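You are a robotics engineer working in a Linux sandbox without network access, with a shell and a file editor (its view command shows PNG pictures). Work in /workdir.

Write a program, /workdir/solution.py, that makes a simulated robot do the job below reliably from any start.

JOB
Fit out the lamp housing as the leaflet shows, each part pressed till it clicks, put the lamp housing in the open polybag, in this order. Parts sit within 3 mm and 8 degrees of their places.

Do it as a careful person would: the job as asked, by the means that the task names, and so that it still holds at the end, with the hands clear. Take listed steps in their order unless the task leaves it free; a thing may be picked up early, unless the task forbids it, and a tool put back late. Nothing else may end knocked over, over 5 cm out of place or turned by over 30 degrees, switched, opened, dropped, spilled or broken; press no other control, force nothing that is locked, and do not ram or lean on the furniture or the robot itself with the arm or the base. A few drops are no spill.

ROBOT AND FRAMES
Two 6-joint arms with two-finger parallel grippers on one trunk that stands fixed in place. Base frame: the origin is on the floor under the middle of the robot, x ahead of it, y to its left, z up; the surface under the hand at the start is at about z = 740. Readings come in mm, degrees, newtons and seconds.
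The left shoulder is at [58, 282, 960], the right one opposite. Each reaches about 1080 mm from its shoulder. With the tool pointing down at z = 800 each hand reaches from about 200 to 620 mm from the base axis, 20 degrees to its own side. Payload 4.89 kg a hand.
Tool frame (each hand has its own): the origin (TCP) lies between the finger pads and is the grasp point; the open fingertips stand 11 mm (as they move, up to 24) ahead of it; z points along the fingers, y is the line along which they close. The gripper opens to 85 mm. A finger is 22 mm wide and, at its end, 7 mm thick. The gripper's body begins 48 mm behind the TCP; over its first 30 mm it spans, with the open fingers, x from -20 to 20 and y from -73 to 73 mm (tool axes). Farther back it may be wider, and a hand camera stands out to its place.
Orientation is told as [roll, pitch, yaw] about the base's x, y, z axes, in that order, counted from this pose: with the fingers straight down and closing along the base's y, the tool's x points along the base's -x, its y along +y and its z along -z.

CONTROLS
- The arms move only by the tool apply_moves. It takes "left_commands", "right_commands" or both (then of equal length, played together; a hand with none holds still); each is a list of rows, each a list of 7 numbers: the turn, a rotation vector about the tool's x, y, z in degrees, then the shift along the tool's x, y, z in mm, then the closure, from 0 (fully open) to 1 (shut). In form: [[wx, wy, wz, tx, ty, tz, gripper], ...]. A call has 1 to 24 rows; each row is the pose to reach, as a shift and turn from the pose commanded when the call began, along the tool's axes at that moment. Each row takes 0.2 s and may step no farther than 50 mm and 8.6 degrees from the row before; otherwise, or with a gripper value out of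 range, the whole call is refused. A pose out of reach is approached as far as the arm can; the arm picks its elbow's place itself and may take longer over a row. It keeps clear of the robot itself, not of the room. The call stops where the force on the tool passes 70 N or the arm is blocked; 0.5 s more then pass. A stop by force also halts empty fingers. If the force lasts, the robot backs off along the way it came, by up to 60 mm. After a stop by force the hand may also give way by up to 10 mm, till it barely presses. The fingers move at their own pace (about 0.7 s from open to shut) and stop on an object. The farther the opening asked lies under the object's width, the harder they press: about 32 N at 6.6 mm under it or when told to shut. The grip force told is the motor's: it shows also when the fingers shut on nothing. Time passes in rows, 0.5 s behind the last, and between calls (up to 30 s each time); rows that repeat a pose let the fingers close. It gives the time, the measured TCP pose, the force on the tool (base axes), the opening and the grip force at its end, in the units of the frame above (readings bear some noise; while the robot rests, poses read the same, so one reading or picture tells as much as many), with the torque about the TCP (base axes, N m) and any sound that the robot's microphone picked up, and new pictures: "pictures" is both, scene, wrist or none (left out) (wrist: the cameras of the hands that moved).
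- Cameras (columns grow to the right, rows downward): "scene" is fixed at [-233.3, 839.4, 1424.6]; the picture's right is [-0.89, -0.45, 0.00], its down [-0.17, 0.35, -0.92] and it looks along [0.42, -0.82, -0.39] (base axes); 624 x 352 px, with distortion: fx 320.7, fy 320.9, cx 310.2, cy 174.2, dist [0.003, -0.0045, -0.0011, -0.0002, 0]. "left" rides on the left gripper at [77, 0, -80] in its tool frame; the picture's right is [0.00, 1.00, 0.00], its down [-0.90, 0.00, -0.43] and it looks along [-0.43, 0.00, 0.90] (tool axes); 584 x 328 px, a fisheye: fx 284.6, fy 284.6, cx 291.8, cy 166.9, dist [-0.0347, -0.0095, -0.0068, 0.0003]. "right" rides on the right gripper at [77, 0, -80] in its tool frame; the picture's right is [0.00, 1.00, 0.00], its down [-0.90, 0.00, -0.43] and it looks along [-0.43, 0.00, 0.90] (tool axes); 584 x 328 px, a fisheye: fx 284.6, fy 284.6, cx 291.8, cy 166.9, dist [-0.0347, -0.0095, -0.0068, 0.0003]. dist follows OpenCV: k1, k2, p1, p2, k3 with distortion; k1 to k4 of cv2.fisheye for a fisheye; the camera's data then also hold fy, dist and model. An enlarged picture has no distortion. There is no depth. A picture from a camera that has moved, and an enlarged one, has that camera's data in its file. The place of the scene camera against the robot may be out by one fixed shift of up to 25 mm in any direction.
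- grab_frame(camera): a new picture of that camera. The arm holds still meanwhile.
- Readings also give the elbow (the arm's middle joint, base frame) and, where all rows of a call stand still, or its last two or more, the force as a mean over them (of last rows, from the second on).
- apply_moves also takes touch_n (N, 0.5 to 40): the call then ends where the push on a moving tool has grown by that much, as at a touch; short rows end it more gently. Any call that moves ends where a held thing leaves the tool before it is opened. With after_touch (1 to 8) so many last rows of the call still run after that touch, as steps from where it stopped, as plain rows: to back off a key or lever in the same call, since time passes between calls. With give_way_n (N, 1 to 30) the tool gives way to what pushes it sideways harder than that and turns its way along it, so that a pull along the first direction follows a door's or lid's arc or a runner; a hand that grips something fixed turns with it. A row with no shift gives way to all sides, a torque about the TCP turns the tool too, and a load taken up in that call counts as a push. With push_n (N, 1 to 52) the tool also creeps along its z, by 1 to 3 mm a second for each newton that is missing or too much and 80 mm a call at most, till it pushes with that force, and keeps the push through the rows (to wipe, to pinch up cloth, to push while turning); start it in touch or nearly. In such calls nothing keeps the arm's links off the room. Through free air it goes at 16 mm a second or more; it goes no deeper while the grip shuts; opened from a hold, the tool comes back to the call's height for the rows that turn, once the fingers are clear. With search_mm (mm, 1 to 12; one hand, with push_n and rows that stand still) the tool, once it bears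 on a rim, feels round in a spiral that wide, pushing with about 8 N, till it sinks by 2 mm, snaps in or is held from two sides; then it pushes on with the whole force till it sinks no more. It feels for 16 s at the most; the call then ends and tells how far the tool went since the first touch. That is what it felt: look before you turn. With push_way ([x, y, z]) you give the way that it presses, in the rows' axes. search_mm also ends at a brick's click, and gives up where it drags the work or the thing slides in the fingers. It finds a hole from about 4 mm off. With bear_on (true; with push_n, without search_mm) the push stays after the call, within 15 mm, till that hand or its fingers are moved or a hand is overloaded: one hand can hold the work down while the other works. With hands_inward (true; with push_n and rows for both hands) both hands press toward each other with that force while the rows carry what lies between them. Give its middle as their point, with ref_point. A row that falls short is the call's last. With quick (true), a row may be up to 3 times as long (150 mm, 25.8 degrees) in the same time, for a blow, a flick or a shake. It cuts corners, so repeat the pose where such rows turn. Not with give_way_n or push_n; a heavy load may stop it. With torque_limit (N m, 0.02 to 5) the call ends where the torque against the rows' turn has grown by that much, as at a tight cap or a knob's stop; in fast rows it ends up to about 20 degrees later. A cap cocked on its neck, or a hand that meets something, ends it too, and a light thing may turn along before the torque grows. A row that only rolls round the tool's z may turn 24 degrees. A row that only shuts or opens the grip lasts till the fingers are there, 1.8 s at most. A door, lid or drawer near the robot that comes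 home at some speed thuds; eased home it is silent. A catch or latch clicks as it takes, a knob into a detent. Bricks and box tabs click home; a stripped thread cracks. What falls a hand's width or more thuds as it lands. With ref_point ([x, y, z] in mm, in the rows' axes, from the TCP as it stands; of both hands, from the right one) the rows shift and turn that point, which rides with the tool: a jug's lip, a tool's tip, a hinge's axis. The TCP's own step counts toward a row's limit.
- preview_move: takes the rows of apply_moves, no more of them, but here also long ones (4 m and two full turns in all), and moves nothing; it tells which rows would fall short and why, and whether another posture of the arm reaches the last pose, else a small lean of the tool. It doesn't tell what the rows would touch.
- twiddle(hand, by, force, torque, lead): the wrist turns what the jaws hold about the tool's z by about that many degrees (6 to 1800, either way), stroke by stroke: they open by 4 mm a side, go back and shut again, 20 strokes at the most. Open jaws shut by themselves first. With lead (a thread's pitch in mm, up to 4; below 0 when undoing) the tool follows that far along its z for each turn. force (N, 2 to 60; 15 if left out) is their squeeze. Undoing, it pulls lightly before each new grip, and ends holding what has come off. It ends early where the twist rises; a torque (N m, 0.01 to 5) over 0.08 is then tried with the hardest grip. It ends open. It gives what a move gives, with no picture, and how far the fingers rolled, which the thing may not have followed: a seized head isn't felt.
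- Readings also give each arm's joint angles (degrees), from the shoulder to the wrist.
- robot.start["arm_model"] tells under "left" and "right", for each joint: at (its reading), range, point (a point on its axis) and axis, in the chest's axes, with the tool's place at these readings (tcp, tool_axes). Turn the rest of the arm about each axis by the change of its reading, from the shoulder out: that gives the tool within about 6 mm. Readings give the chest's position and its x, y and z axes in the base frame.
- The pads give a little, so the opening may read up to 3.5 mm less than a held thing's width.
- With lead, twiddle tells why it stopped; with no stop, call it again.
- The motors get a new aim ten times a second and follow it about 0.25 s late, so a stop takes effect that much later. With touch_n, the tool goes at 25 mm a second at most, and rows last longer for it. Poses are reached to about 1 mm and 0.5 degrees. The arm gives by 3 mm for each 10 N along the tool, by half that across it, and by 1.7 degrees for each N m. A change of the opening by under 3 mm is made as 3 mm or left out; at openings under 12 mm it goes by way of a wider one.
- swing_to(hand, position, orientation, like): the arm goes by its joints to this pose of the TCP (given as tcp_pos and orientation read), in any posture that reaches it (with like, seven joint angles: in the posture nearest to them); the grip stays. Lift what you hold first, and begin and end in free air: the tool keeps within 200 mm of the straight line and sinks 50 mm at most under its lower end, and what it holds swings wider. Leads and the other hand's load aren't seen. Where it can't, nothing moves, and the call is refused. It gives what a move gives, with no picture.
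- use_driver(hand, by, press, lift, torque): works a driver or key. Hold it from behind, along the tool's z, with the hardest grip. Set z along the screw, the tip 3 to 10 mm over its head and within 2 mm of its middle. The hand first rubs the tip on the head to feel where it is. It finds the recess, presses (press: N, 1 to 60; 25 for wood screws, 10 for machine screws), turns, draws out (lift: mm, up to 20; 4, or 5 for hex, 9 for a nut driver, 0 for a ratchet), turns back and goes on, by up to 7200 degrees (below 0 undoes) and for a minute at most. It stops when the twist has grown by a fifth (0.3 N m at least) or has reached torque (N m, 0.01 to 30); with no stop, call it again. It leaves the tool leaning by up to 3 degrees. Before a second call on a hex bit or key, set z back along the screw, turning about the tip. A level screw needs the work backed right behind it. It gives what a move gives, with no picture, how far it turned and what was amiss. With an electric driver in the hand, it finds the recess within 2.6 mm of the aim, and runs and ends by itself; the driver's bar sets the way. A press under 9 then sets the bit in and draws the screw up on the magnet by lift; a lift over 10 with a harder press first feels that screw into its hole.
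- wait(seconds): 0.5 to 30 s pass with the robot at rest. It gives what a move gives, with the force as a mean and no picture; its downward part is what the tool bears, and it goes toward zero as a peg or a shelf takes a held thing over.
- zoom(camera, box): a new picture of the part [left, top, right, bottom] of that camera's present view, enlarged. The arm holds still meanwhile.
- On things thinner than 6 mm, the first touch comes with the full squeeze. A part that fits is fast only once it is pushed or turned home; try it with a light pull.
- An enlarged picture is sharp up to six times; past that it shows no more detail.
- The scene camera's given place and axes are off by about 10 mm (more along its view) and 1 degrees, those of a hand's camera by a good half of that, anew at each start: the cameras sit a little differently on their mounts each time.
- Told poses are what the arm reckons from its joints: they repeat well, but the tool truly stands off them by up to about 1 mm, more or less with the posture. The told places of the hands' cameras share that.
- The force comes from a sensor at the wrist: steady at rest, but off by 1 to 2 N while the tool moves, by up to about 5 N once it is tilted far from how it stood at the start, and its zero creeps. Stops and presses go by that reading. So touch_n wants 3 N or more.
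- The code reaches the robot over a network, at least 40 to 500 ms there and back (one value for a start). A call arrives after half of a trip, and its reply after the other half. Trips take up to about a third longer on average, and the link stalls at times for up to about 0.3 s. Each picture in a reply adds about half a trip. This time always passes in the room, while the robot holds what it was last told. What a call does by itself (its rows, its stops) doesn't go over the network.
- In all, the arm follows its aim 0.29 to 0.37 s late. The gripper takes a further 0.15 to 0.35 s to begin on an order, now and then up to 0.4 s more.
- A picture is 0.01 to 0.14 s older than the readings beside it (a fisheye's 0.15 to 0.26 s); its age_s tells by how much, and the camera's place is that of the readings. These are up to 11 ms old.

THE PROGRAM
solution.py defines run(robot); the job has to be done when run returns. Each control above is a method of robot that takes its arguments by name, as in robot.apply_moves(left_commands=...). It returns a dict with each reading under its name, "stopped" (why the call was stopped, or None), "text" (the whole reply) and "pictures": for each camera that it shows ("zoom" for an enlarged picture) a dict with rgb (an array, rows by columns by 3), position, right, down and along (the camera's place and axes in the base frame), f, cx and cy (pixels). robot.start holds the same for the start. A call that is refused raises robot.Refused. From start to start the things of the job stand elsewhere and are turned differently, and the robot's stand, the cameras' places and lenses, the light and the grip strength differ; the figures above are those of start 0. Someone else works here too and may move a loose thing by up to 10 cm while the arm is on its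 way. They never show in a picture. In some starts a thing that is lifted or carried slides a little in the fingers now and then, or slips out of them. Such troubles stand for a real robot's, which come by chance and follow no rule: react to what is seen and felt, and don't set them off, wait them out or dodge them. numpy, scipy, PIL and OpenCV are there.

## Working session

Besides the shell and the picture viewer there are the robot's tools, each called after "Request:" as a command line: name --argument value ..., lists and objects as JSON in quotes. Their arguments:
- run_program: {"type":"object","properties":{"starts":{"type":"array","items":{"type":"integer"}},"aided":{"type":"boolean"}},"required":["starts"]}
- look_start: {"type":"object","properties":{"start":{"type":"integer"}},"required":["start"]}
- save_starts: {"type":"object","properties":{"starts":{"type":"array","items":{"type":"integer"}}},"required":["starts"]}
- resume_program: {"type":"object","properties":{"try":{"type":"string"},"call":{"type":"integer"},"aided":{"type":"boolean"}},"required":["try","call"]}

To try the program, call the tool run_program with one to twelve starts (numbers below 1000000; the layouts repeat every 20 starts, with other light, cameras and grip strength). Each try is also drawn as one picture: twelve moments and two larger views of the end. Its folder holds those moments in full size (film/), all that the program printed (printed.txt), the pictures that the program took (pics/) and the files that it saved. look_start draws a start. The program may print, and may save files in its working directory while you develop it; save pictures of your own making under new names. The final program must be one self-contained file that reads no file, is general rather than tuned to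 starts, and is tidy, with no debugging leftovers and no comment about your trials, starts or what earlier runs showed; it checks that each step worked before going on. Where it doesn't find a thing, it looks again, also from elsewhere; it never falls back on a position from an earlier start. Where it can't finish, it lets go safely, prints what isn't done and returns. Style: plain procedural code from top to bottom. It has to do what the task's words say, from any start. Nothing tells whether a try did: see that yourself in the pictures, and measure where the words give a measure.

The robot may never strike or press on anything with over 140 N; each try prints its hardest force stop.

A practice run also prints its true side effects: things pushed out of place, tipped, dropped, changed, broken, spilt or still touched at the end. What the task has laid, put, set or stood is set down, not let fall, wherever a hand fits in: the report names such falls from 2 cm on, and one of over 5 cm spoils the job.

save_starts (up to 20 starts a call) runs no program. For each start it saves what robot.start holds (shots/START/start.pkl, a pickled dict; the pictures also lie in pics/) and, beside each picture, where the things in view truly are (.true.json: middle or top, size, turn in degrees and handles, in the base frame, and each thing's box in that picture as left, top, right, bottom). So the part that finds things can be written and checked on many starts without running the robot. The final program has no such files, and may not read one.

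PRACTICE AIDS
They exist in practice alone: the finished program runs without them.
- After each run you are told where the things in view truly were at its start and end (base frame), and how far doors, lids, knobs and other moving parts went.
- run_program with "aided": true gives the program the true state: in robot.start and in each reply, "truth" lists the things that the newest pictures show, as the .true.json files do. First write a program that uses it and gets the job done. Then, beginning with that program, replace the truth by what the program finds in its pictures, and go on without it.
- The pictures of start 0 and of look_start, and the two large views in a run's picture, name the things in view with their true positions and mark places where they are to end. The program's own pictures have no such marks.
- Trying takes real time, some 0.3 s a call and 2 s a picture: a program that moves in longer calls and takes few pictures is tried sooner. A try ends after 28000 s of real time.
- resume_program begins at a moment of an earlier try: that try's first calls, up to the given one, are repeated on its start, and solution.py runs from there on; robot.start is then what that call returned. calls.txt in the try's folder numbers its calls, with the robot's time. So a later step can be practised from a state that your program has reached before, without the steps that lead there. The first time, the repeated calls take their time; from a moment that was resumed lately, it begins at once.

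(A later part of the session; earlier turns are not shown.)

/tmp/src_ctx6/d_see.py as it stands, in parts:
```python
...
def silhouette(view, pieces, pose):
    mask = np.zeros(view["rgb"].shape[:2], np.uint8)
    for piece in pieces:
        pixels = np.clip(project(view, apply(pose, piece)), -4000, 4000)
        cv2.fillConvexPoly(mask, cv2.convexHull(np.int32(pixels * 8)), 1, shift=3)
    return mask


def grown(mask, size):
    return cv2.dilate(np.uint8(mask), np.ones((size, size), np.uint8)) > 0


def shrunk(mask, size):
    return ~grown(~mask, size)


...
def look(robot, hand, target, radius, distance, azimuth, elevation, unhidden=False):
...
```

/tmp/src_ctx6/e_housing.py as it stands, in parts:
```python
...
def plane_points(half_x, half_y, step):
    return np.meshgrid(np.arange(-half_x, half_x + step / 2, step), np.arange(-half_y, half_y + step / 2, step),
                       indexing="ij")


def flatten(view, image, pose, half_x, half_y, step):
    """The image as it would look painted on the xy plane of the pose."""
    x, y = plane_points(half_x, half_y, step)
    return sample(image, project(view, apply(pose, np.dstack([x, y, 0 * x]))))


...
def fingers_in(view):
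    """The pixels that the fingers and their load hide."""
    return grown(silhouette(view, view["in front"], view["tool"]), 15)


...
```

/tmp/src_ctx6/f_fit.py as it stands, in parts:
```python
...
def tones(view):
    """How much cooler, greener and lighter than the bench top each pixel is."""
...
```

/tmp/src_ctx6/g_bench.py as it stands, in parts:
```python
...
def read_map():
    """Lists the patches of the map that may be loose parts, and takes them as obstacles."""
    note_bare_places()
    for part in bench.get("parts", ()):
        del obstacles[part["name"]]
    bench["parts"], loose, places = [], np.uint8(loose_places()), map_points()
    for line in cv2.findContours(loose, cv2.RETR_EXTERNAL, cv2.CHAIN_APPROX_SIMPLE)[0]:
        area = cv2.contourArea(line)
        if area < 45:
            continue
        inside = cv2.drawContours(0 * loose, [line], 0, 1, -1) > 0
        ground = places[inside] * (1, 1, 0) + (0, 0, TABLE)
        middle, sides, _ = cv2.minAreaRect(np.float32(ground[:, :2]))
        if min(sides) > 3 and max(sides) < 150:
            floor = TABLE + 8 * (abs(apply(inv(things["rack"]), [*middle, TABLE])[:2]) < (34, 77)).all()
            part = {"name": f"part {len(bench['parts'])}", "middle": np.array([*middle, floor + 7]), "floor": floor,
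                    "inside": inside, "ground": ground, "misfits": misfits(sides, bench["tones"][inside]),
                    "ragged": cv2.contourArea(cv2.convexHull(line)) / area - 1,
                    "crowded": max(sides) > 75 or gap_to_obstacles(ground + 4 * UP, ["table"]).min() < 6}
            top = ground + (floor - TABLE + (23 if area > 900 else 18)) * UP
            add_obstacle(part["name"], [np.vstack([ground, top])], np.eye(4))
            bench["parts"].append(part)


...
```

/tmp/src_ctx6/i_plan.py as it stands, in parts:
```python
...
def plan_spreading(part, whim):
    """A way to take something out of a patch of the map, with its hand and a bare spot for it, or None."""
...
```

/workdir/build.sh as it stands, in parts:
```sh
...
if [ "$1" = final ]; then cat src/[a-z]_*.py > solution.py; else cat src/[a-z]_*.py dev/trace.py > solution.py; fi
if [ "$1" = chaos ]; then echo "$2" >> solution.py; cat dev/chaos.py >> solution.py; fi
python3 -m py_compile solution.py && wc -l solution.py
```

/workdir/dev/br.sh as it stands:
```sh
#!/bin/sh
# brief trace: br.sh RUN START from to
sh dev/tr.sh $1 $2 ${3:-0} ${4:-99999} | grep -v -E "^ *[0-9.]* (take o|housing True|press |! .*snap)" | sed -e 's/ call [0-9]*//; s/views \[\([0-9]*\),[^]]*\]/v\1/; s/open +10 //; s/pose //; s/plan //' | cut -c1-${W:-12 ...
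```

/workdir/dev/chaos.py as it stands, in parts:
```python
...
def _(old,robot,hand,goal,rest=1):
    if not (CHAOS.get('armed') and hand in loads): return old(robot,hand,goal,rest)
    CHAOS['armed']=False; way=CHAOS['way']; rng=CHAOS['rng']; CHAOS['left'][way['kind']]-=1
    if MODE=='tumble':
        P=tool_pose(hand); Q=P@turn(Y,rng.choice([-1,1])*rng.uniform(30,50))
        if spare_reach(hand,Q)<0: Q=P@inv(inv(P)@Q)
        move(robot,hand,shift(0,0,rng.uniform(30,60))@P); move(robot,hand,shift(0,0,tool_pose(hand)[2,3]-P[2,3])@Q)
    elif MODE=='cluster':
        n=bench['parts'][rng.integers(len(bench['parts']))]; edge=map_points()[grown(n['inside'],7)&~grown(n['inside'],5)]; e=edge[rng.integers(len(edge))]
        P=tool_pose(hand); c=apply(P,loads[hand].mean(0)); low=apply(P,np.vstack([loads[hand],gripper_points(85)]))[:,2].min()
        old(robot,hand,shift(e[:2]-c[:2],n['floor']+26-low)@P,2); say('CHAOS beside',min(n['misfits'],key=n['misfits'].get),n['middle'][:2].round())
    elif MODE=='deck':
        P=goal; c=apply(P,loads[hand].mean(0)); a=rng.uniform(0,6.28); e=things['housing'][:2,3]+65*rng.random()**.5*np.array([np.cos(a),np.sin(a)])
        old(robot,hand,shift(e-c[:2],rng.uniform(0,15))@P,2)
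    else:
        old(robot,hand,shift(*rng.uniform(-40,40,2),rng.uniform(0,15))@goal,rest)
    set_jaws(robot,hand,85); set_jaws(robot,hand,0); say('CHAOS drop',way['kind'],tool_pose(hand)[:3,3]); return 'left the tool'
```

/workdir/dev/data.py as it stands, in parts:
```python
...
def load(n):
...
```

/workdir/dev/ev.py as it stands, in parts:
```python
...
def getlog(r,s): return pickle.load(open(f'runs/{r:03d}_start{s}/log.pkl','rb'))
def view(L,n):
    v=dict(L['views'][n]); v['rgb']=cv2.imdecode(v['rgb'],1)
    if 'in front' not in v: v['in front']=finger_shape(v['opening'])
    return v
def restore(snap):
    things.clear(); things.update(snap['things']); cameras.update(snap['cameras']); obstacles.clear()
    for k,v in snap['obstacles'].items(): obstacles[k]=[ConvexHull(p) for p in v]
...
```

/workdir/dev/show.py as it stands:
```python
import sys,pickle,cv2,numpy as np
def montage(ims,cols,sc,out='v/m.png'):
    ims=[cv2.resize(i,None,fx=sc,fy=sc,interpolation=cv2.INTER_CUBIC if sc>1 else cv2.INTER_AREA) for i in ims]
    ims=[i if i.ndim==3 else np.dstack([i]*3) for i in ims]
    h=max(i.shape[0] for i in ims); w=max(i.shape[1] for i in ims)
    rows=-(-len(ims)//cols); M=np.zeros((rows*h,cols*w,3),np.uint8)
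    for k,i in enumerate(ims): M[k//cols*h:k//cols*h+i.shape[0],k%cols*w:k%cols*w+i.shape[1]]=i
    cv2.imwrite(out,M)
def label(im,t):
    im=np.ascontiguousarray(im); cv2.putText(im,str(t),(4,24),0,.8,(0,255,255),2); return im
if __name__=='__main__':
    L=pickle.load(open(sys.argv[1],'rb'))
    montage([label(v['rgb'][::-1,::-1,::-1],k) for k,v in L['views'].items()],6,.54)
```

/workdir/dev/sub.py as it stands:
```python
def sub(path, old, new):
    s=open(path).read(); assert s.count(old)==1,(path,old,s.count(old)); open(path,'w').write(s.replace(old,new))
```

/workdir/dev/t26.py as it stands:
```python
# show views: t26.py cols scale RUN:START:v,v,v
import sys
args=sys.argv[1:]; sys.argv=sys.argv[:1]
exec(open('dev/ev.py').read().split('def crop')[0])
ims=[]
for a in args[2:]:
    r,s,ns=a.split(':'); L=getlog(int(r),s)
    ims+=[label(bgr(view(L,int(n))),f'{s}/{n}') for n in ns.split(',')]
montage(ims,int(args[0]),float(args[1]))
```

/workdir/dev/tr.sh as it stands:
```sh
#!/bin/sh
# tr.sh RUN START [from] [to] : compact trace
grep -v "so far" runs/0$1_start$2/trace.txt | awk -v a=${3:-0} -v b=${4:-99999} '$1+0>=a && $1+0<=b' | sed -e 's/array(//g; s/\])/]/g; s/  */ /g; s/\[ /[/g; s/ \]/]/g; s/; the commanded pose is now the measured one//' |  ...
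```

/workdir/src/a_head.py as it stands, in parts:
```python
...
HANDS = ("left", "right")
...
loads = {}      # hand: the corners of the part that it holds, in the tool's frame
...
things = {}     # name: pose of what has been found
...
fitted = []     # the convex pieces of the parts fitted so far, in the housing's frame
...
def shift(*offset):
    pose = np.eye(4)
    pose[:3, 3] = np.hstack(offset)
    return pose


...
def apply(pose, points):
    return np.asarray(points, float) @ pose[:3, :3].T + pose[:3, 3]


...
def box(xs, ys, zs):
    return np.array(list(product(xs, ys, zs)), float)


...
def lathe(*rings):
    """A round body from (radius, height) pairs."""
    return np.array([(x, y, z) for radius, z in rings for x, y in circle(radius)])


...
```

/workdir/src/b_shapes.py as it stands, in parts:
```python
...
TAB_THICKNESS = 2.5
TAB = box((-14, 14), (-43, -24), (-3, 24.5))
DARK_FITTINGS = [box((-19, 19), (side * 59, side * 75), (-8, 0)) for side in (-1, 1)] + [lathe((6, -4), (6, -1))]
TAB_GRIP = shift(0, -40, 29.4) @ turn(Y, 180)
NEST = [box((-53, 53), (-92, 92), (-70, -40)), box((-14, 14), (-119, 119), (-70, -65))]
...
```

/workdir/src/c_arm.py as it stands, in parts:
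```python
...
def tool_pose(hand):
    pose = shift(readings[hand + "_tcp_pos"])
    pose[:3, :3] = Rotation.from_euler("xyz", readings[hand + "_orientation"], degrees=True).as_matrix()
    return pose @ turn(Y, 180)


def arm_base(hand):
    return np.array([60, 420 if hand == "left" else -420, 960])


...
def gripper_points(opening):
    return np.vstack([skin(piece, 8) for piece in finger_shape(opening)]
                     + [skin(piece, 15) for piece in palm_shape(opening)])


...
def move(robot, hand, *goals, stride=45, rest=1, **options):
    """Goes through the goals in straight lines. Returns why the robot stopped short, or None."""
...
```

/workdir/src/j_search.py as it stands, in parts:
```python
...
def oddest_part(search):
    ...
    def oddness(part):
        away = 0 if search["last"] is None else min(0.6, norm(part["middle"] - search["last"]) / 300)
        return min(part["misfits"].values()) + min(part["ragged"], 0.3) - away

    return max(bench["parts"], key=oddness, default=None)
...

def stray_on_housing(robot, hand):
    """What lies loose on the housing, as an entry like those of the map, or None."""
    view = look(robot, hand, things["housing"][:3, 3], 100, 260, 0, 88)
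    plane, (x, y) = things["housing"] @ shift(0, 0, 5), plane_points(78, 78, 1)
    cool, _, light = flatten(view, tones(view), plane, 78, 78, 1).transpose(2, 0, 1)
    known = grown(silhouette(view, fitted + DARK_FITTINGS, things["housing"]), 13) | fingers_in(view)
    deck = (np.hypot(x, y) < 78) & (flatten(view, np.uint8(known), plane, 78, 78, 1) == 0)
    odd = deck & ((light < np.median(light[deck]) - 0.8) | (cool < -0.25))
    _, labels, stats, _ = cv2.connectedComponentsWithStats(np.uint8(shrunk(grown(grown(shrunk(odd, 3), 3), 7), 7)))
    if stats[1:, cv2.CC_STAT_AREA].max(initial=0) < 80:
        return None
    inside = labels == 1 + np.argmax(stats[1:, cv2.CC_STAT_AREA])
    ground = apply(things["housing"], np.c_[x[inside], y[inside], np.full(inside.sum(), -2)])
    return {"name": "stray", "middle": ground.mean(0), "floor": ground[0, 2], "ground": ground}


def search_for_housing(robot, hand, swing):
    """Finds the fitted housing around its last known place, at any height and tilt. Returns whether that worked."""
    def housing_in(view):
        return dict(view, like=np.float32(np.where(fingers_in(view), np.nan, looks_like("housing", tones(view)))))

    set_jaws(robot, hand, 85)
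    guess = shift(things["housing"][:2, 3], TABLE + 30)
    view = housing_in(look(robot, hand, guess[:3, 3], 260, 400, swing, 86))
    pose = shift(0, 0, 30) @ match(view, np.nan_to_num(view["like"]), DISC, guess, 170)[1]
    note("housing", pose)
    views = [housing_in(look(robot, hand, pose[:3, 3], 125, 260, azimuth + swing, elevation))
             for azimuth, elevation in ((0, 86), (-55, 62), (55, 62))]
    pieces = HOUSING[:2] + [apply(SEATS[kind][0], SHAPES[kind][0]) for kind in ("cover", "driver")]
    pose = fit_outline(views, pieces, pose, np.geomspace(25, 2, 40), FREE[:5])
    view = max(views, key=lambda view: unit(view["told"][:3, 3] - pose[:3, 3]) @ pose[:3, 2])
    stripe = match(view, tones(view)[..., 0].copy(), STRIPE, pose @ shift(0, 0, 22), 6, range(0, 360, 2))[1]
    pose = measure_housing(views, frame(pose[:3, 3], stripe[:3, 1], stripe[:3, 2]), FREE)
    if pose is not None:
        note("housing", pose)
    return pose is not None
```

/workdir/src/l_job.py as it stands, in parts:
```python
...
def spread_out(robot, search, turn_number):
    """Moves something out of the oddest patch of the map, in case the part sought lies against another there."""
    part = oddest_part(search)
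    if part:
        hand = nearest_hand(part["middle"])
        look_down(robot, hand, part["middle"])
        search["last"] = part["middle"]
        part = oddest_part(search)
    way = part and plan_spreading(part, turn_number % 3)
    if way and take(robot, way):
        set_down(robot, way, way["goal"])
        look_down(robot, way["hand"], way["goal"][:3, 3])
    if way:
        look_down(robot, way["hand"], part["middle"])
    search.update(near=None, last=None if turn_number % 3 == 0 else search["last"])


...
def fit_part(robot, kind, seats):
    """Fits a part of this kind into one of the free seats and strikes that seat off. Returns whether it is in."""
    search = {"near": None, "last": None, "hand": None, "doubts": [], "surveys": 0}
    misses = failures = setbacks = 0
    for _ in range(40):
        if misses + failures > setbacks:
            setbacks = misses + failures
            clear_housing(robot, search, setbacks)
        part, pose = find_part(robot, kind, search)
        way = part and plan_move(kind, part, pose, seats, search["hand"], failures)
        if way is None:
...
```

Request:
run_program --starts '[1,3,6,8]' --aided true

```text
start 1: the program ran to its end; ended at 2369 s after 991 calls; force stops 0; side effects: none; picture: runs/037_start1/film.png
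truly, at the start (base frame, mm): spring clip middle [902.0, 322.0, 747.0], turned 16.0 degrees; spring clip middle [632.0, 4.0, 747.0], turned -157.0 degrees; terminal block middle [833.0, 240.0, 748.0], turned 48.0 degrees; terminal cover middle [871.0, 53.0, 751.0], turned -121.0 degrees; lamp driver middle [939.0, 137.0, 751.0], turned 124.0 degrees; lamp housing middle [762.0, -100.0, 802.0], turned -90.0 degrees; open polybag middle [762.0, -390.0, 779.0]
truly, at the end (base frame, mm): spring clip middle [761.0, -25.0, 794.0], turned 87.0 degrees; spring clip middle [726.0, -259.0, 747.0], turned 97.0 degrees; cable grommet middle [644.0, -20.0, 749.0], turned -173.0 degrees; terminal block middle [724.0, 305.0, 748.0], turned 180.0 degrees; terminal cover middle [749.0, 205.0, 751.0], turned 0.0 degrees; lamp driver middle [748.0, 107.0, 751.0], turned 1.0 degrees; lamp housing middle [757.0, -102.0, 802.0], turned -93.0 degrees; open polybag middle [762.0, -390.0, 779.0]
Not done: fitting the clip, fitting the grommet, fitting the block, fitting the cover, fitting the driver, bagging the housing

start 3: the program ran to its end; ended at 2563 s after 1277 calls; force stops 0; side effects: bag grommet on the floor; picture: runs/037_start3/film.png
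truly, at the start (base frame, mm): spring clip middle [596.0, 356.0, 755.0], turned -171.0 degrees; spring clip middle [746.0, 266.0, 747.0], turned 132.0 degrees; cable grommet middle [574.0, 410.0, 749.0], turned -34.0 degrees; terminal block middle [545.0, 188.0, 748.0], turned 8.0 degrees; terminal cover middle [750.0, 200.0, 751.0], turned 38.0 degrees; lamp driver middle [681.0, 441.0, 751.0], turned 153.0 degrees; lamp housing middle [712.0, 50.0, 802.0], turned -90.0 degrees; open polybag middle [712.0, -240.0, 779.0]
truly, at the end (base frame, mm): spring clip middle [713.0, 124.0, 794.0], turned 86.0 degrees; spring clip middle [702.0, -29.0, 794.0], turned -93.0 degrees; cable grommet middle [322.0, 621.0, 9.0], turned 92.0 degrees; terminal block middle [745.0, 331.0, 748.0], turned -180.0 degrees; terminal cover middle [721.0, 255.0, 751.0], turned 0.0 degrees; lamp driver middle [696.0, 405.0, 751.0], turned 0.0 degrees; lamp housing middle [707.0, 48.0, 802.0], turned -94.0 degrees; open polybag middle [712.0, -240.0, 779.0]
Not done: fitting the grommet, fitting the block, fitting the cover, fitting the driver, bagging the housing

start 6: the program ran to its end; ended at 1739 s after 882 calls; force stops 0; side effects: none; picture: runs/037_start6/film.png
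truly, at the start (base frame, mm): spring clip middle [876.0, 76.0, 747.0], turned -75.0 degrees; spring clip middle [766.0, 134.0, 747.0], turned -88.0 degrees; cable grommet middle [531.0, 83.0, 749.0], turned -95.0 degrees; terminal block middle [757.0, 91.0, 748.0], turned 8.0 degrees; terminal cover middle [707.0, 327.0, 751.0], turned 157.0 degrees; lamp driver middle [557.0, 6.0, 751.0], turned -55.0 degrees; lamp housing middle [712.0, -50.0, 802.0], turned -90.0 degrees; open polybag middle [712.0, -340.0, 779.0]
truly, at the end (base frame, mm): spring clip middle [706.0, 29.0, 794.0], turned 91.0 degrees; spring clip middle [817.0, -216.0, 743.0], turned 8.0 degrees; cable grommet middle [722.0, 230.0, 749.0], turned -8.0 degrees; terminal block middle [757.0, 91.0, 748.0], turned 8.0 degrees; terminal cover middle [707.0, 327.0, 751.0], turned 157.0 degrees; lamp driver middle [556.0, 6.0, 751.0], turned -55.0 degrees; lamp housing middle [708.0, -48.0, 802.0], turned -88.0 degrees; open polybag middle [712.0, -342.0, 779.0]
Not done: fitting the clip, fitting the grommet, fitting the block, fitting the cover, fitting the driver, bagging the housing

start 8: the program ran to its end; ended at 3129 s after 1367 calls; force stops 0; side effects: none; picture: runs/037_start8/film.png
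truly, at the start (base frame, mm): spring clip middle [498.0, 319.0, 747.0], turned 147.0 degrees; spring clip middle [669.0, 187.0, 747.0], turned 70.0 degrees; cable grommet middle [582.0, 258.0, 749.0], turned 36.0 degrees; terminal block middle [713.0, 238.0, 748.0], turned -12.0 degrees; terminal cover middle [831.0, 290.0, 751.0], turned 52.0 degrees; lamp driver middle [487.0, 36.0, 751.0], turned 77.0 degrees; lamp housing middle [612.0, -50.0, 802.0], turned -90.0 degrees; open polybag middle [612.0, -340.0, 779.0]
truly, at the end (base frame, mm): spring clip middle [614.0, 26.0, 794.0], turned 84.0 degrees; spring clip middle [604.0, -36.0, 813.0], turned 60.0 degrees; cable grommet middle [695.0, 105.0, 749.0], turned 102.0 degrees; terminal block middle [713.0, 238.0, 748.0], turned -12.0 degrees; terminal cover middle [745.0, -71.0, 751.0], turned -180.0 degrees; lamp driver middle [487.0, 36.0, 751.0], turned 77.0 degrees; lamp housing middle [607.0, -51.0, 802.0], turned -96.0 degrees; open polybag middle [612.0, -340.0, 779.0]
Not done: fitting the clip, fitting the grommet, fitting the block, fitting the cover, fitting the driver, bagging the housing
```

```bash
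cd /workdir; for s in 1 6; do echo == $s; W=110 sh dev/br.sh 37 $s | grep -v -E "out of reach|NO VIEWPOINT|deck clear|^ \[" | awk '/CHAOS/{c=1} c' | head -36; done
```

```text
== 1
 208.1 CHAOS drop clip [762.8 -131.2 865.2]
 208.1 SEAT FAILED
 226.2 STRAY [59. 45.] 242 view 30
 226.2 SPREAD [821. -55.] view 30 right width 7 cost -1.01 at [818. -49.] to [772. 105.]
 244.8 TAKE FAILED o 16.8 grip N 0.1 missed [0. 0. 0.]
 252.2 STRAY [58. 46.] 232 view 33
 252.2 SPREAD [820. -55.] view 33 right width 6 cost -1.02 at [810. -43.] to [772. 105.]
 274.3 TAKE FAILED o 16.0 grip N 0.1 missed [0. 0. 0.]
 298.7 clip left 0.93 ([903.7, 322.5, 746.9], [0., 100., 0.], 65) v35
 298.7 left cost 4.5 close x tilt 0 roll 50 to [772. 105.] next left
 362.6 clip left 0.89 ([767.2, 103.9, 744.1], [0., 0., 100.], 126) v40
 362.6 left cost 0.1 close y tilt 24 SEAT 0
 393.4 CHAOS drop clip [786.2 -72.1 884.7]
 393.4 SEAT FAILED
 411.1 STRAY [26. -49.] 401 view 46
 411.1 SPREAD [787. -151.] view 46 right width 15 cost -1.03 at [787. -154.] to [647. -20.]
 462.8 clip right 0.90 ([648.6, -20.1, 743.3], [-19., 0., -98.], -180) v48
 462.8 right cost 13.9 close y tilt 11 roll 0 to [647. -195.] next left
 522.0 clip left 0.87 ([647.4, -195.1, 743.3], [-19., 0., -98.], 179) v53
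 522.0 left cost 14.0 close y tilt 11 roll 0 to [772. 155.] next left
 577.9 clip left 0.90 ([770.9, 155.3, 743.3], [-19., 0., -98.], -121) v58
 577.9 left cost 4.4 close y tilt 50 roll 108 to [797. 80.] next left
 635.8 clip left 0.90 ([801.7, 88.3, 744.1], [-0., -0., 100.], -122) v63
 635.8 left cost 0.5 close y tilt 23 SEAT 0
 719.6 STRAY [59. 45.] 251 view 71
 719.6 SPREAD [820. -55.] view 71 right width 6 cost -1.03 at [808. -42.] to [772. 105.]
 742.1 TAKE FAILED o 16.0 grip N 0.0 missed [0. 0. 0.]
 763.0 STRAY [62. 40.] 179 view 75
 763.0 SPREAD [822. -62.] view 75 right width 11 cost -0.94 at [821. -61.] to [772. 105.]
 789.2 TAKE FAILED o 20.7 grip N 0.1 missed [0. 0. 0.]
 806.4 clip right 0.49 ([871.7, -59.3, 744.1], [-0., 0., 100.], -3) v77
 818.2 SPREAD [1195. 345.] view 80 None
 832.6 STRAY [59. 45.] 249 view 83
 832.6 SPREAD [819. -58.] view 83 right width 7 cost -1.03 at [826. -66.] to [772. 105.]
 850.8 TAKE FAILED o 16.8 grip N 0.0 missed [0. 0. 0.]
 895.7 STRAY [58. 45.] 243 view 94
== 6
 173.1 CHAOS drop clip [664.1 9.1 859.4]
 173.1 SEAT FAILED
 196.6 clip left 0.92 ([571.3, -65.7, 744.1], [0., 0., 100.], 75) v32
 196.6 left cost 0.1 close y tilt 24 SEAT 0
 227.8 CHAOS drop clip [769.7 -40. 886.2]
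 227.8 SEAT FAILED
 252.2 clip left 0.92 ([875.9, 75.2, 746.9], [0., 100., -0.], -27) v42
 252.2 left cost 4.5 close x tilt 0 roll 50 to [722. 155.] next left
 294.7 clip left 0.90 ([724.2, 158.2, 744.1], [-0., 0., 100.], -26) v47
 294.7 left cost 0.5 close y tilt 23 SEAT 0
 374.5 clip left 0.53 ([531.7, 86.4, 759.5], [-100., -0., -0.], 128) v61
 381.1 SPREAD [531. 85.] view 64 left width 19 cost -0.81 at [531. 78.] to [722. 155.]
 420.8 STRAY [42. -60.] 81 view 69
 420.8 SPREAD [754. -109.] view 69 right width 8 cost -0.74 at [749. -114.] to [847. 5.]
 442.9 TAKE FAILED o 18.2 grip N 0.1 missed [0. 0. 0.]
 513.2 clip right 0.92 ([798.8, -211.5, 743.3], [-19., 0., -98.], 9) v83
 513.2 NO PLAN
 523.9 STRAY [55. 51.] 141 view 88
 523.9 SPREAD [762. 5.] view 88 left width 7 cost -0.97 at [757. 10.] to [697. 230.]
 545.5 TAKE FAILED o 16.8 grip N 0.1 missed [0. 0. 0.]
 555.6 SPREAD [800. -204.] view 90 right width 29 cost 0.43 at [807. -194.] to [697. 230.]
 575.2 TAKE FAILED o 38.9 grip N 0.0 missed [-0. 0. 0.]
 584.5 STRAY [56. 51.] 132 view 94
 584.5 SPREAD [762. 3.] view 94 left width 6 cost -0.99 at [764. 0.] to [697. 230.]
 606.7 TAKE FAILED o 16.8 grip N 0.1 missed [0. 0. 0.]
 623.2 STRAY [60. -45.] 154 view 98
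 623.2 SPREAD [768. -93.] view 98 right width 5 cost -0.99 at [765. -99.] to [697. 230.]
 641.7 TAKE FAILED o 15.8 grip N 0.0 missed [0. 0. 0.]
 662.9 clip left 0.52 ([720.8, 157.3, 759.5], [-100., -0., -0.], -163) v100
 683.5 SPREAD [800. -204.] view 107 right width 36 cost 0.39 at [800. -198.] to [722. 230.]
 703.6 TAKE FAILED o 46.5 grip N 0.0 missed [0. 0. 0.]
 735.1 STRAY [55. 51.] 135 view 115
 735.1 SPREAD [761. 4.] view 115 left width 7 cost -0.95 at [765. -1.] to [722. 230.]
 757.6 TAKE FAILED o 16.8 grip N 0.0 missed [0. 0. 0.]
 772.5 STRAY [55. 51.] 137 view 119
 772.5 SPREAD [761. 4.] view 119 left width 7 cost -0.97 at [759. 5.] to [722. 230.]
```

```bash
cd /workdir; for s in 8; do echo == $s; W=110 sh dev/br.sh 37 $s | grep -v -E "out of reach|NO VIEWPOINT|^ \[" | awk '/CHAOS/{c=1} c' | head -44; done; grep -E "STRAY|CHAOS" runs/037_start3/trace.txt | head
```

```text
== 8
 203.4 CHAOS drop clip [619.9 -20.3 855.7]
 203.4 SEAT FAILED
 216.0 STRAY [7. 26.] 89 view 29
 216.0 SPREAD [618. -24.] view 29 right width 11 cost -0.69 at [617. -26.] to [697. 104.]
 233.5 TAKE FAILED o 20.8 grip N 0.2 missed [0. 0. 0.]
 240.0 STRAY [6. 26.] 104 view 32
 240.0 SPREAD [624. -25.] view 32 right width 12 cost -0.66 at [624. -26.] to [697. 104.]
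 258.7 TAKE FAILED o 22.1 grip N 0.0 missed [0. 0. 0.]
 280.8 clip left 0.92 ([497.1, 320.7, 746.9], [0., 100., -0.], -164) v34
 280.8 left cost 4.5 close x tilt 10 roll 54 to [697. 104.] next left
 334.9 clip left 0.89 ([699. , 107.4, 744.1], [-0., 0., 100.], -12) v39
 334.9 left cost 0.5 close y tilt 23 SEAT 0
 365.1 CHAOS drop clip [634.9 -76.7 853.7]
 365.1 SEAT FAILED
 377.3 STRAY [62. 36.] 380 view 45
 377.3 SPREAD [679. -19.] view 45 right width 6 cost -1.06 at [664. 5.] to [697. 104.]
 403.1 TAKE FAILED o 16.1 grip N 0.1 missed [0. 0. 0.]
 417.7 STRAY [62. 35.] 406 view 48
 417.7 SPREAD [678. -20.] view 48 right width 6 cost -1.06 at [662. 7.] to [697. 104.]
 441.1 TAKE FAILED o 16.1 grip N 0.0 missed [0. 0. 0.]
 459.9 clip right 0.92 ([700.9, -170.6, 746.9], [0., -100., -0.], -180) v50
 459.9 right cost 15.8 close x tilt 0 roll 0 to [697. 104.] next left
 520.6 clip left 0.90 ([696.4, 105.7, 746.9], [0., -100., -0.], 180) v55
 520.6 left cost 4.5 close x tilt 0 roll 50 to [622. 154.] next right
 573.8 clip right 0.89 ([620.6, 155.5, 744.1], [0., -0., 100.], 177) v60
 573.8 right cost 0.2 close y tilt 24 SEAT 0
 640.5 STRAY [46. 59.] 97 view 68
 640.5 SPREAD [662. 4.] view 68 left width 6 cost -0.92 at [663. 4.] to [697. 104.]
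 663.8 TAKE FAILED o 16.1 grip N 0.0 missed [0. 0. 0.]
 678.6 clip left 0.49 ([584. , 263.6, 744.6], [5., -0., -100.], -99) v70
 688.1 STRAY [66. 21.] 527 view 75
 688.1 SPREAD [678. -38.] view 75 right width 7 cost -1.07 at [687. -63.] to [697. 104.]
 712.5 TAKE FAILED o 16.9 grip N 0.2 missed [0. 0. 0.]
 724.4 SPREAD [663. 563.] view 77 left width 3 cost -1.37 at [639. 563.] to [697. 104.]
 747.0 TAKE FAILED o 12.7 grip N 0.0 missed [0. 0. 0.]
 762.5 STRAY [66. 24.] 527 view 81
 762.5 SPREAD [678. -35.] view 81 right width 6 cost -1.12 at [668. -5.] to [697. 104.]
 786.5 TAKE FAILED o 16.1 grip N 0.1 missed [0. 0. 0.]
 842.9 STRAY [65. 25.] 522 view 93
 842.9 SPREAD [678. -33.] view 93 right width 7 cost -1.06 at [685. -66.] to [697. 104.]
 866.4 TAKE FAILED o 16.9 grip N 0.0 missed [0. 0. 0.]
 883.6 STRAY [66. 24.] 501 view 97
 883.6 SPREAD [677. -34.] view 97 right width 7 cost -1.08 at [685. -52.] to [697. 104.]
 907.0 TAKE FAILED o 17.9 grip N 0.1 missed [0. 0. 0.]
 184.7 CHAOS drop clip [755.2  88.6 887.4]
 232.1 STRAY [58. 49.] 94 view 40
 339.1 CHAOS drop clip [739.8  98.6 894. ]
 941.5 CHAOS drop grommet [653.5  65.3 897.3]
 986.7 STRAY [57. 50.] 80 view 132
1134.3 STRAY [55. 52.] 94 view 158
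1213.7 STRAY [53. 55.] 98 view 169
1246.5 STRAY [52. 55.] 97 view 173
1281.0 STRAY [52. 55.] 96 view 177
1365.6 STRAY [55. 52.] 110 view 191
```

```bash
cd /workdir; python3 dev/t26.py 4 0.68 37:1:30,46,71 37:6:69 37:8:29,45,75 37:6:83
```

```text
(no output)
```

View /workdir/v/m.png

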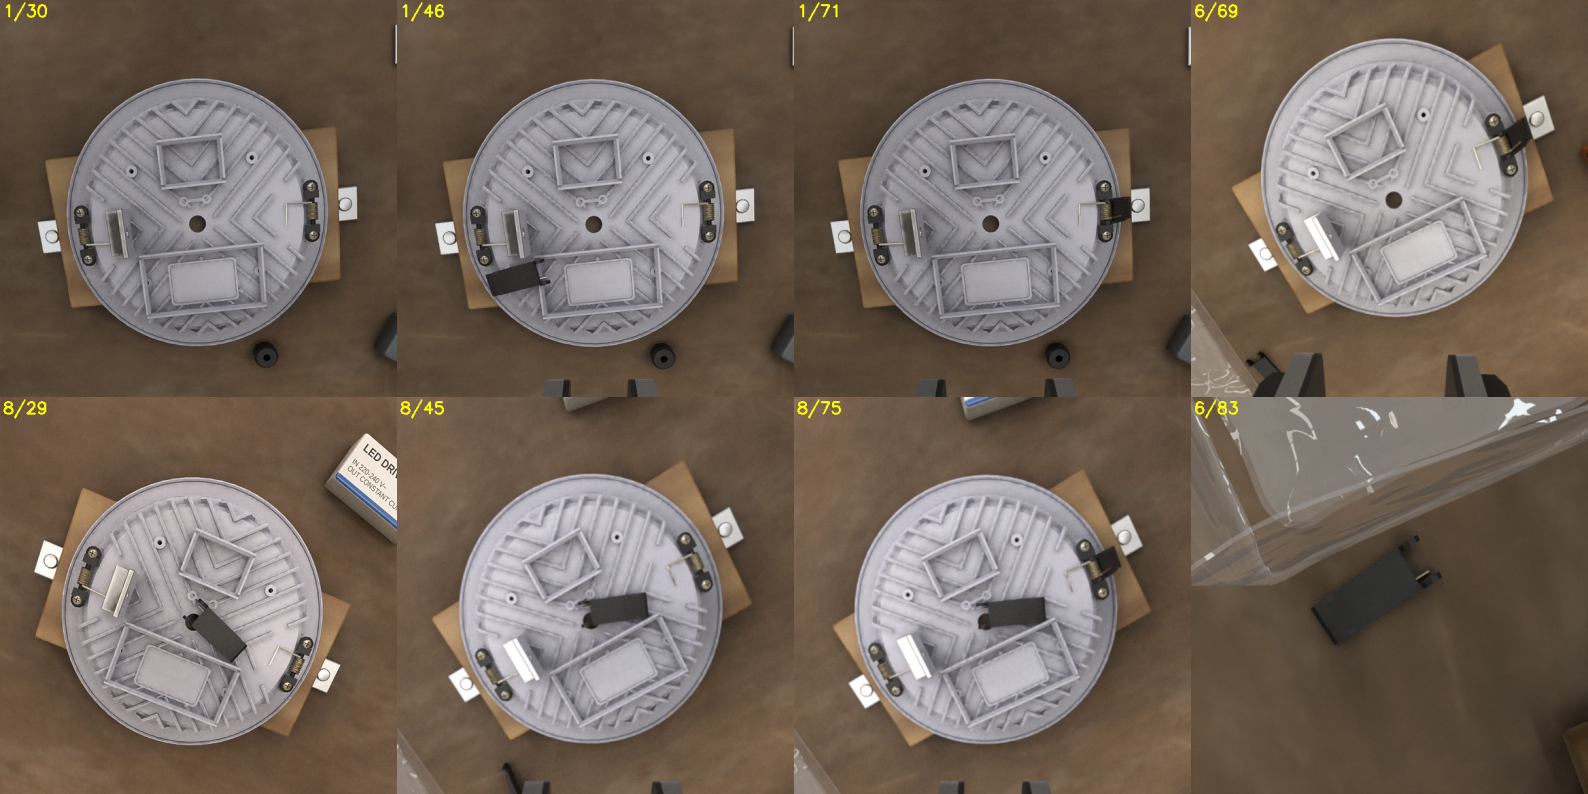

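```bash
cd /workdir; cat > dev/t33.py <<'EOF'
# stray detector offline: t33.py RUN:START:v,v ...   (no views: count detections over all)
import sys
args=sys.argv[1:]; sys.argv=sys.argv[:1]
exec(open('dev/ev.py').read().split('def crop')[0])
ims=[]
for a in args:
    r,s,*ns=a.split(':'); L=getlog(int(r),s); res=[]
    for what,_,vs,fit,p,_,snap in L['events']:
        if what!='stray' or (ns and str(vs[0]) not in ns[0].split(',')): continue
        restore(snap); fitted[:]=fit; v=view(L,vs[0]); look=lambda *a:v
        q=stray_on_housing(None,v['hand']); res.append((vs[0],q and len(q['ground'])))
        if ns:
            t=flatten(v,tones(v),things['housing']@shift(0,0,5),80,80,.4); m=np.median(t[60:-60,60:-60],axis=(0,1)); print(vs[0],'deck',m)
            im=np.uint8(np.clip(np.dstack([(t[...,2]-m[2])*120+200]*3),0,255)); im[t[...,2]-m[2]<-.5]=(0,120,255); im[t[...,2]-m[2]<-.65]=(0,0,255); im[t[...,2]-m[2]<-.8]=(120,0,120)
            if q:
                for x,y,_ in apply(inv(things['housing']),q['ground'])[::3]: im[int((x+80)/.4),int((y+80)/.4)]=(0,255,0)
            ims.append(label(im,f'{s}/{vs[0]}'))
    print(a,res)
if ims: montage(ims,4,1)
EOF
python3 dev/t33.py 37:1:30,46,71 37:6:69 37:8:29,45,75 37:3:132
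```

```text
30 deck [ 0.45 -0.04  0.68]
46 deck [ 0.45 -0.04  0.67]
71 deck [ 0.45 -0.04  0.69]
37:1:30,46,71 [(30, 242), (46, 401), (71, 251)]
69 deck [ 0.45 -0.04  0.64]
37:6:69 [(69, 81)]
29 deck [ 0.44 -0.04  0.62]
45 deck [ 0.45 -0.04  0.65]
75 deck [ 0.45 -0.04  0.65]
37:8:29,45,75 [(29, 89), (45, 380), (75, 527)]
132 deck [ 0.45 -0.04  0.62]
37:3:132 [(132, 80)]
```

View /workdir/v/m.png

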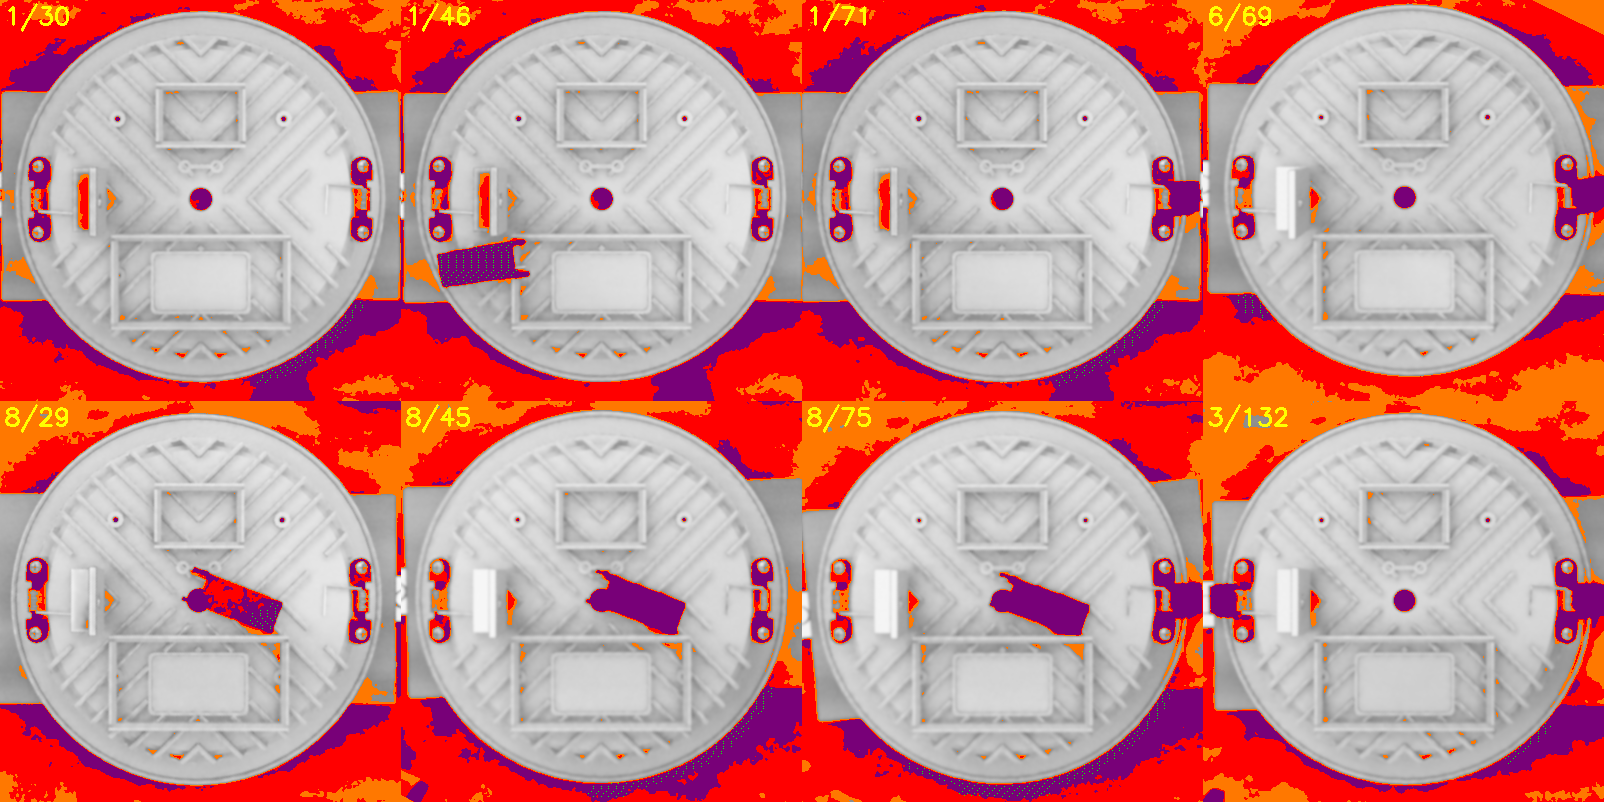

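```bash
cd /workdir; cat > dev/t34.py <<'EOF'
import sys
args=sys.argv[1:]; sys.argv=sys.argv[:1]
exec(open('dev/ev.py').read().split('def crop')[0])
ims=[]
for a in args:
    r,s,ns=a.split(':'); L=getlog(int(r),s); restore(L['snap'])
    for n in ns.split(','):
        v=view(L,int(n)); t=tones(v); m=np.median(t[200:380,200:380],axis=(0,1)); d=t[...,0]-m[0]
        im=np.uint8(np.clip(np.dstack([(t[...,2]-m[2])*100+180]*3),0,255)); im[abs(d)>.08]=(0,200,255); im[abs(d)>.11]=(0,0,255); im[abs(d)>.15]=(120,0,120)
        ims.append(label(im,f'{s}/{n}'))
montage(ims,4,.68)
EOF
python3 dev/t34.py 37:8:29,75 37:3:132 37:6:69
```

```text
(no output)
```

View /workdir/v/m.png

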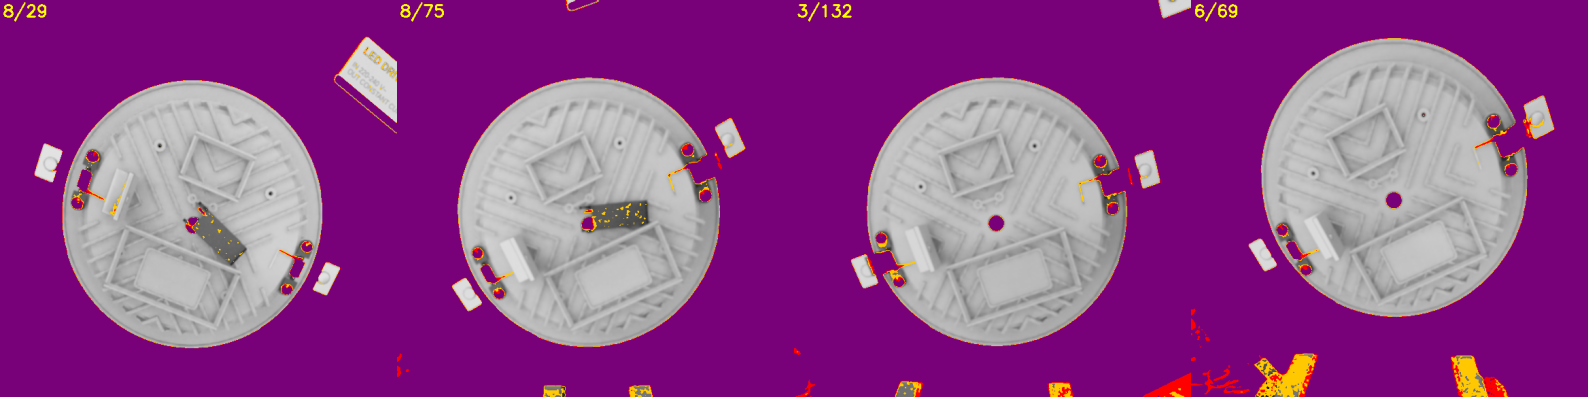

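```bash
cd /workdir; cat > /tmp/e2.py <<'EOF'
import sys,re; sys.path.insert(0,'dev')
from sub import sub
s=open('src/j_search.py').read()
a=s.index('def stray_on_housing'); b=s.index('def search_for_housing')
s=s[:a]+'''def stray_on_housing(robot, hand):
    """What lies loose on the housing, as an entry like those of the map, or None."""
    view = look(robot, hand, things["housing"][:3, 3], 100, 260, 0, 88)
    plane, (x, y) = things["housing"] @ shift(0, 0, 5), plane_points(70, 70, 1)
    known = grown(silhouette(view, fitted + FITTINGS, things["housing"]), 13) | fingers_in(view)
    deck = (np.hypot(x, y) < 70) & (flatten(view, np.uint8(known), plane, 70, 70, 1) == 0)
    colours = flatten(view, tones(view), plane, 70, 70, 1)
    cool, _, light = (colours - np.median(colours[deck], axis=0)).transpose(2, 0, 1)
    odd = shrunk(grown(deck & ((light < -0.55) | (abs(cool) > 0.2)), 7), 7)
    _, labels, stats, _ = cv2.connectedComponentsWithStats(np.uint8(grown(shrunk(odd, 5), 5)))
    if stats[1:, cv2.CC_STAT_AREA].max(initial=0) < 110:
        return None
    inside = labels == 1 + np.argmax(stats[1:, cv2.CC_STAT_AREA])
    ground = apply(things["housing"], np.c_[x[inside], y[inside], np.full(inside.sum(), -2)])
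    return {"name": "stray", "middle": ground.mean(0), "floor": ground[0, 2], "ground": ground}


'''+s[b:]
open('src/j_search.py','w').write(s)
sub('src/b_shapes.py','''TAB = box((-14, 14), (-43, -24), (-3, 24.5))
DARK_FITTINGS = [box((-19, 19), (side * 59, side * 75), (-8, 0)) for side in (-1, 1)] + [lathe((6, -4), (6, -1))]
''','''TAB = box((-14, 14), (-47, -36), (-3, 24.5))
FITTINGS = [TAB, lathe((5, -4), (5, -1))] + [box((-18, 18), (side * 61, side * 73), (-8, 0)) for side in (-1, 1)]
''')
sub('src/j_search.py','''        return min(part["misfits"].values()) + min(part["ragged"], 0.3) - away
''','''        tries = sum(norm(part["middle"] - place) < 25 for place in search["spread"])
        return min(*part["misfits"].values(), 0.8) + min(part["ragged"], 0.3) - away - 0.25 * tries
''')
sub('src/l_job.py','''    way = part and plan_spreading(part, turn_number % 3)
''','''    if part:
        search["spread"].append(part["middle"])
    way = part and plan_spreading(part, turn_number % 3)
''')
sub('src/l_job.py','''"doubts": [], "surveys": 0}''','''"doubts": [], "spread": [], "surveys": 0}''')
sub('src/g_bench.py','''        if min(sides) > 3 and max(sides) < 150:''','''        within_reach = min(norm(middle - arm_base(hand)[:2]) for hand in HANDS) < 960
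        if within_reach and min(sides) > 4 and max(sides) < 150 and area > 0.25 * np.prod(sides):''')
sub('dev/chaos.py',"old(robot,hand,shift(e-c[:2],rng.uniform(0,15))@P,2)","old(robot,hand,shift(e-c[:2],10)@P,2); P=tool_pose(hand); low=apply(P,np.vstack([loads[hand],gripper_points(85)]))[:,2].min(); move(robot,hand,shift(0,0,things['housing'][2,3]+27-low)@P)")
EOF
python3 /tmp/e2.py; python3 dev/t33.py 37:1 37:3 37:6 37:8 | cut -c1-700; python3 - <<'EOF'
import glob,json,numpy as np
m=0
for f in glob.glob('/workdir/shots/*/pics/*scene*.true.json'):
    d=json.load(open(f)); d=d if isinstance(d,list) else d.get('things',d)
    for t in d:
        if t['name'] in('lamp housing','open polybag') or 'middle' not in t: continue
        p=np.array(t['middle'][:2]); r=min(np.linalg.norm(p-(60,420)),np.linalg.norm(p-(60,-420)))
        if r>m: m=r; print(f,t['name'],p,round(r))
EOF
```

```text
37:1 [(30, None), (33, None), (46, 472), (71, None), (75, 832), (83, None), (94, None), (98, 764), (105, None), (109, 873), (115, None), (122, None), (129, 696), (136, 775), (143, 828), (147, 756), (151, 838), (157, 759), (161, 714), (168, 744), (174, 824), (178, 838), (182, None), (192, 819), (199, 854), (203, 753), (218, 714), (222, None), (226, 827), (233, 712), (240, 707), (246, 829), (256, 760), (260, 606), (267, None), (271, None), (278, None), (285, None), (289, None), (292, None), (296, 855), (303, None)]
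37:3 [(30, None), (33, None), (40, None), (53, None), (60, None), (89, None), (96, None), (105, None), (125, None), (128, None), (132, None), (147, None), (158, None), (162, None), (169, None), (173, None), (177, None), (187, None), (191, None), (202, None), (209, None), (216, None), (220, None), (227, None), (234, None), (241, None), (248, None), (252, None), (263, None), (273, None), (277, None), (281, None), (294, None), (298, None), (302, None), (308, None), (312, None), (316, None), (326, None), (330, None), (334, None), (344, None), (348, None), (352, None), (359, None), (363, None), (367, None)]
37:6 [(30, None), (37, None), (40, None), (55, None), (59, None), (69, None), (81, None), (88, None), (94, None), (98, None), (105, None), (111, None), (115, None), (119, None), (126, None), (133, None), (140, None), (146, None), (153, None), (157, None), (172, None), (176, None), (183, None), (187, None), (191, None), (195, None), (204, None), (208, None), (212, None), (217, None), (221, None), (224, None), (230, None), (237, None), (241, None), (248, None), (252, None), (259, None), (266, None), (270, None), (277, None), (284, None)]
37:8 [(29, 407), (32, 390), (45, 403), (48, 399), (68, 384), (75, 438), (81, 458), (93, 445), (97, 459), (104, 452), (111, 441), (115, 450), (130, 425), (137, 414), (144, 435), (154, 451), (161, 407), (168, 403), (174, 389), (181, 437), (188, 435), (198, 442), (210, 448), (214, 410), (223, 395), (230, 469), (234, 471), (244, 435), (251, 450), (255, 473), (270, 463), (277, 468), (281, 465), (291, 460), (298, 470), (302, 472), (312, 465), (319, 412), (323, 405), (333, 457), (337, 477), (349, 439), (356, 416)]
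```

```bash
cd /workdir; python3 dev/t33.py 37:1:75,109,260,115; cp v/m.png v/a.png; python3 dev/t26.py 4 0.68 37:1:75,109,260,115; python3 -c "
import cv2,numpy as np
a=cv2.imread('v/a.png');b=cv2.imread('v/m.png');w=min(a.shape[1],b.shape[1]);cv2.imwrite('v/m.png',np.vstack([a[:,:w],b[:,:w]]))"; ls shots | head -3; ls shots/0 shots/0/pics | head -20
```

```text
75 deck [ 0.45 -0.04  0.68]
109 deck [ 0.45 -0.04  0.66]
115 deck [ 0.45 -0.04  0.69]
260 deck [ 0.45 -0.04  0.66]
37:1:75,109,260,115 [(75, 832), (109, 873), (115, None), (260, 606)]
0
1
10
shots/0:
pics
start.pkl

shots/0/pics:
000_left.json
000_left.png
000_left.true.json
000_right.json
000_right.png
000_right.true.json
000_scene.json
000_scene.png
000_scene.true.json
```

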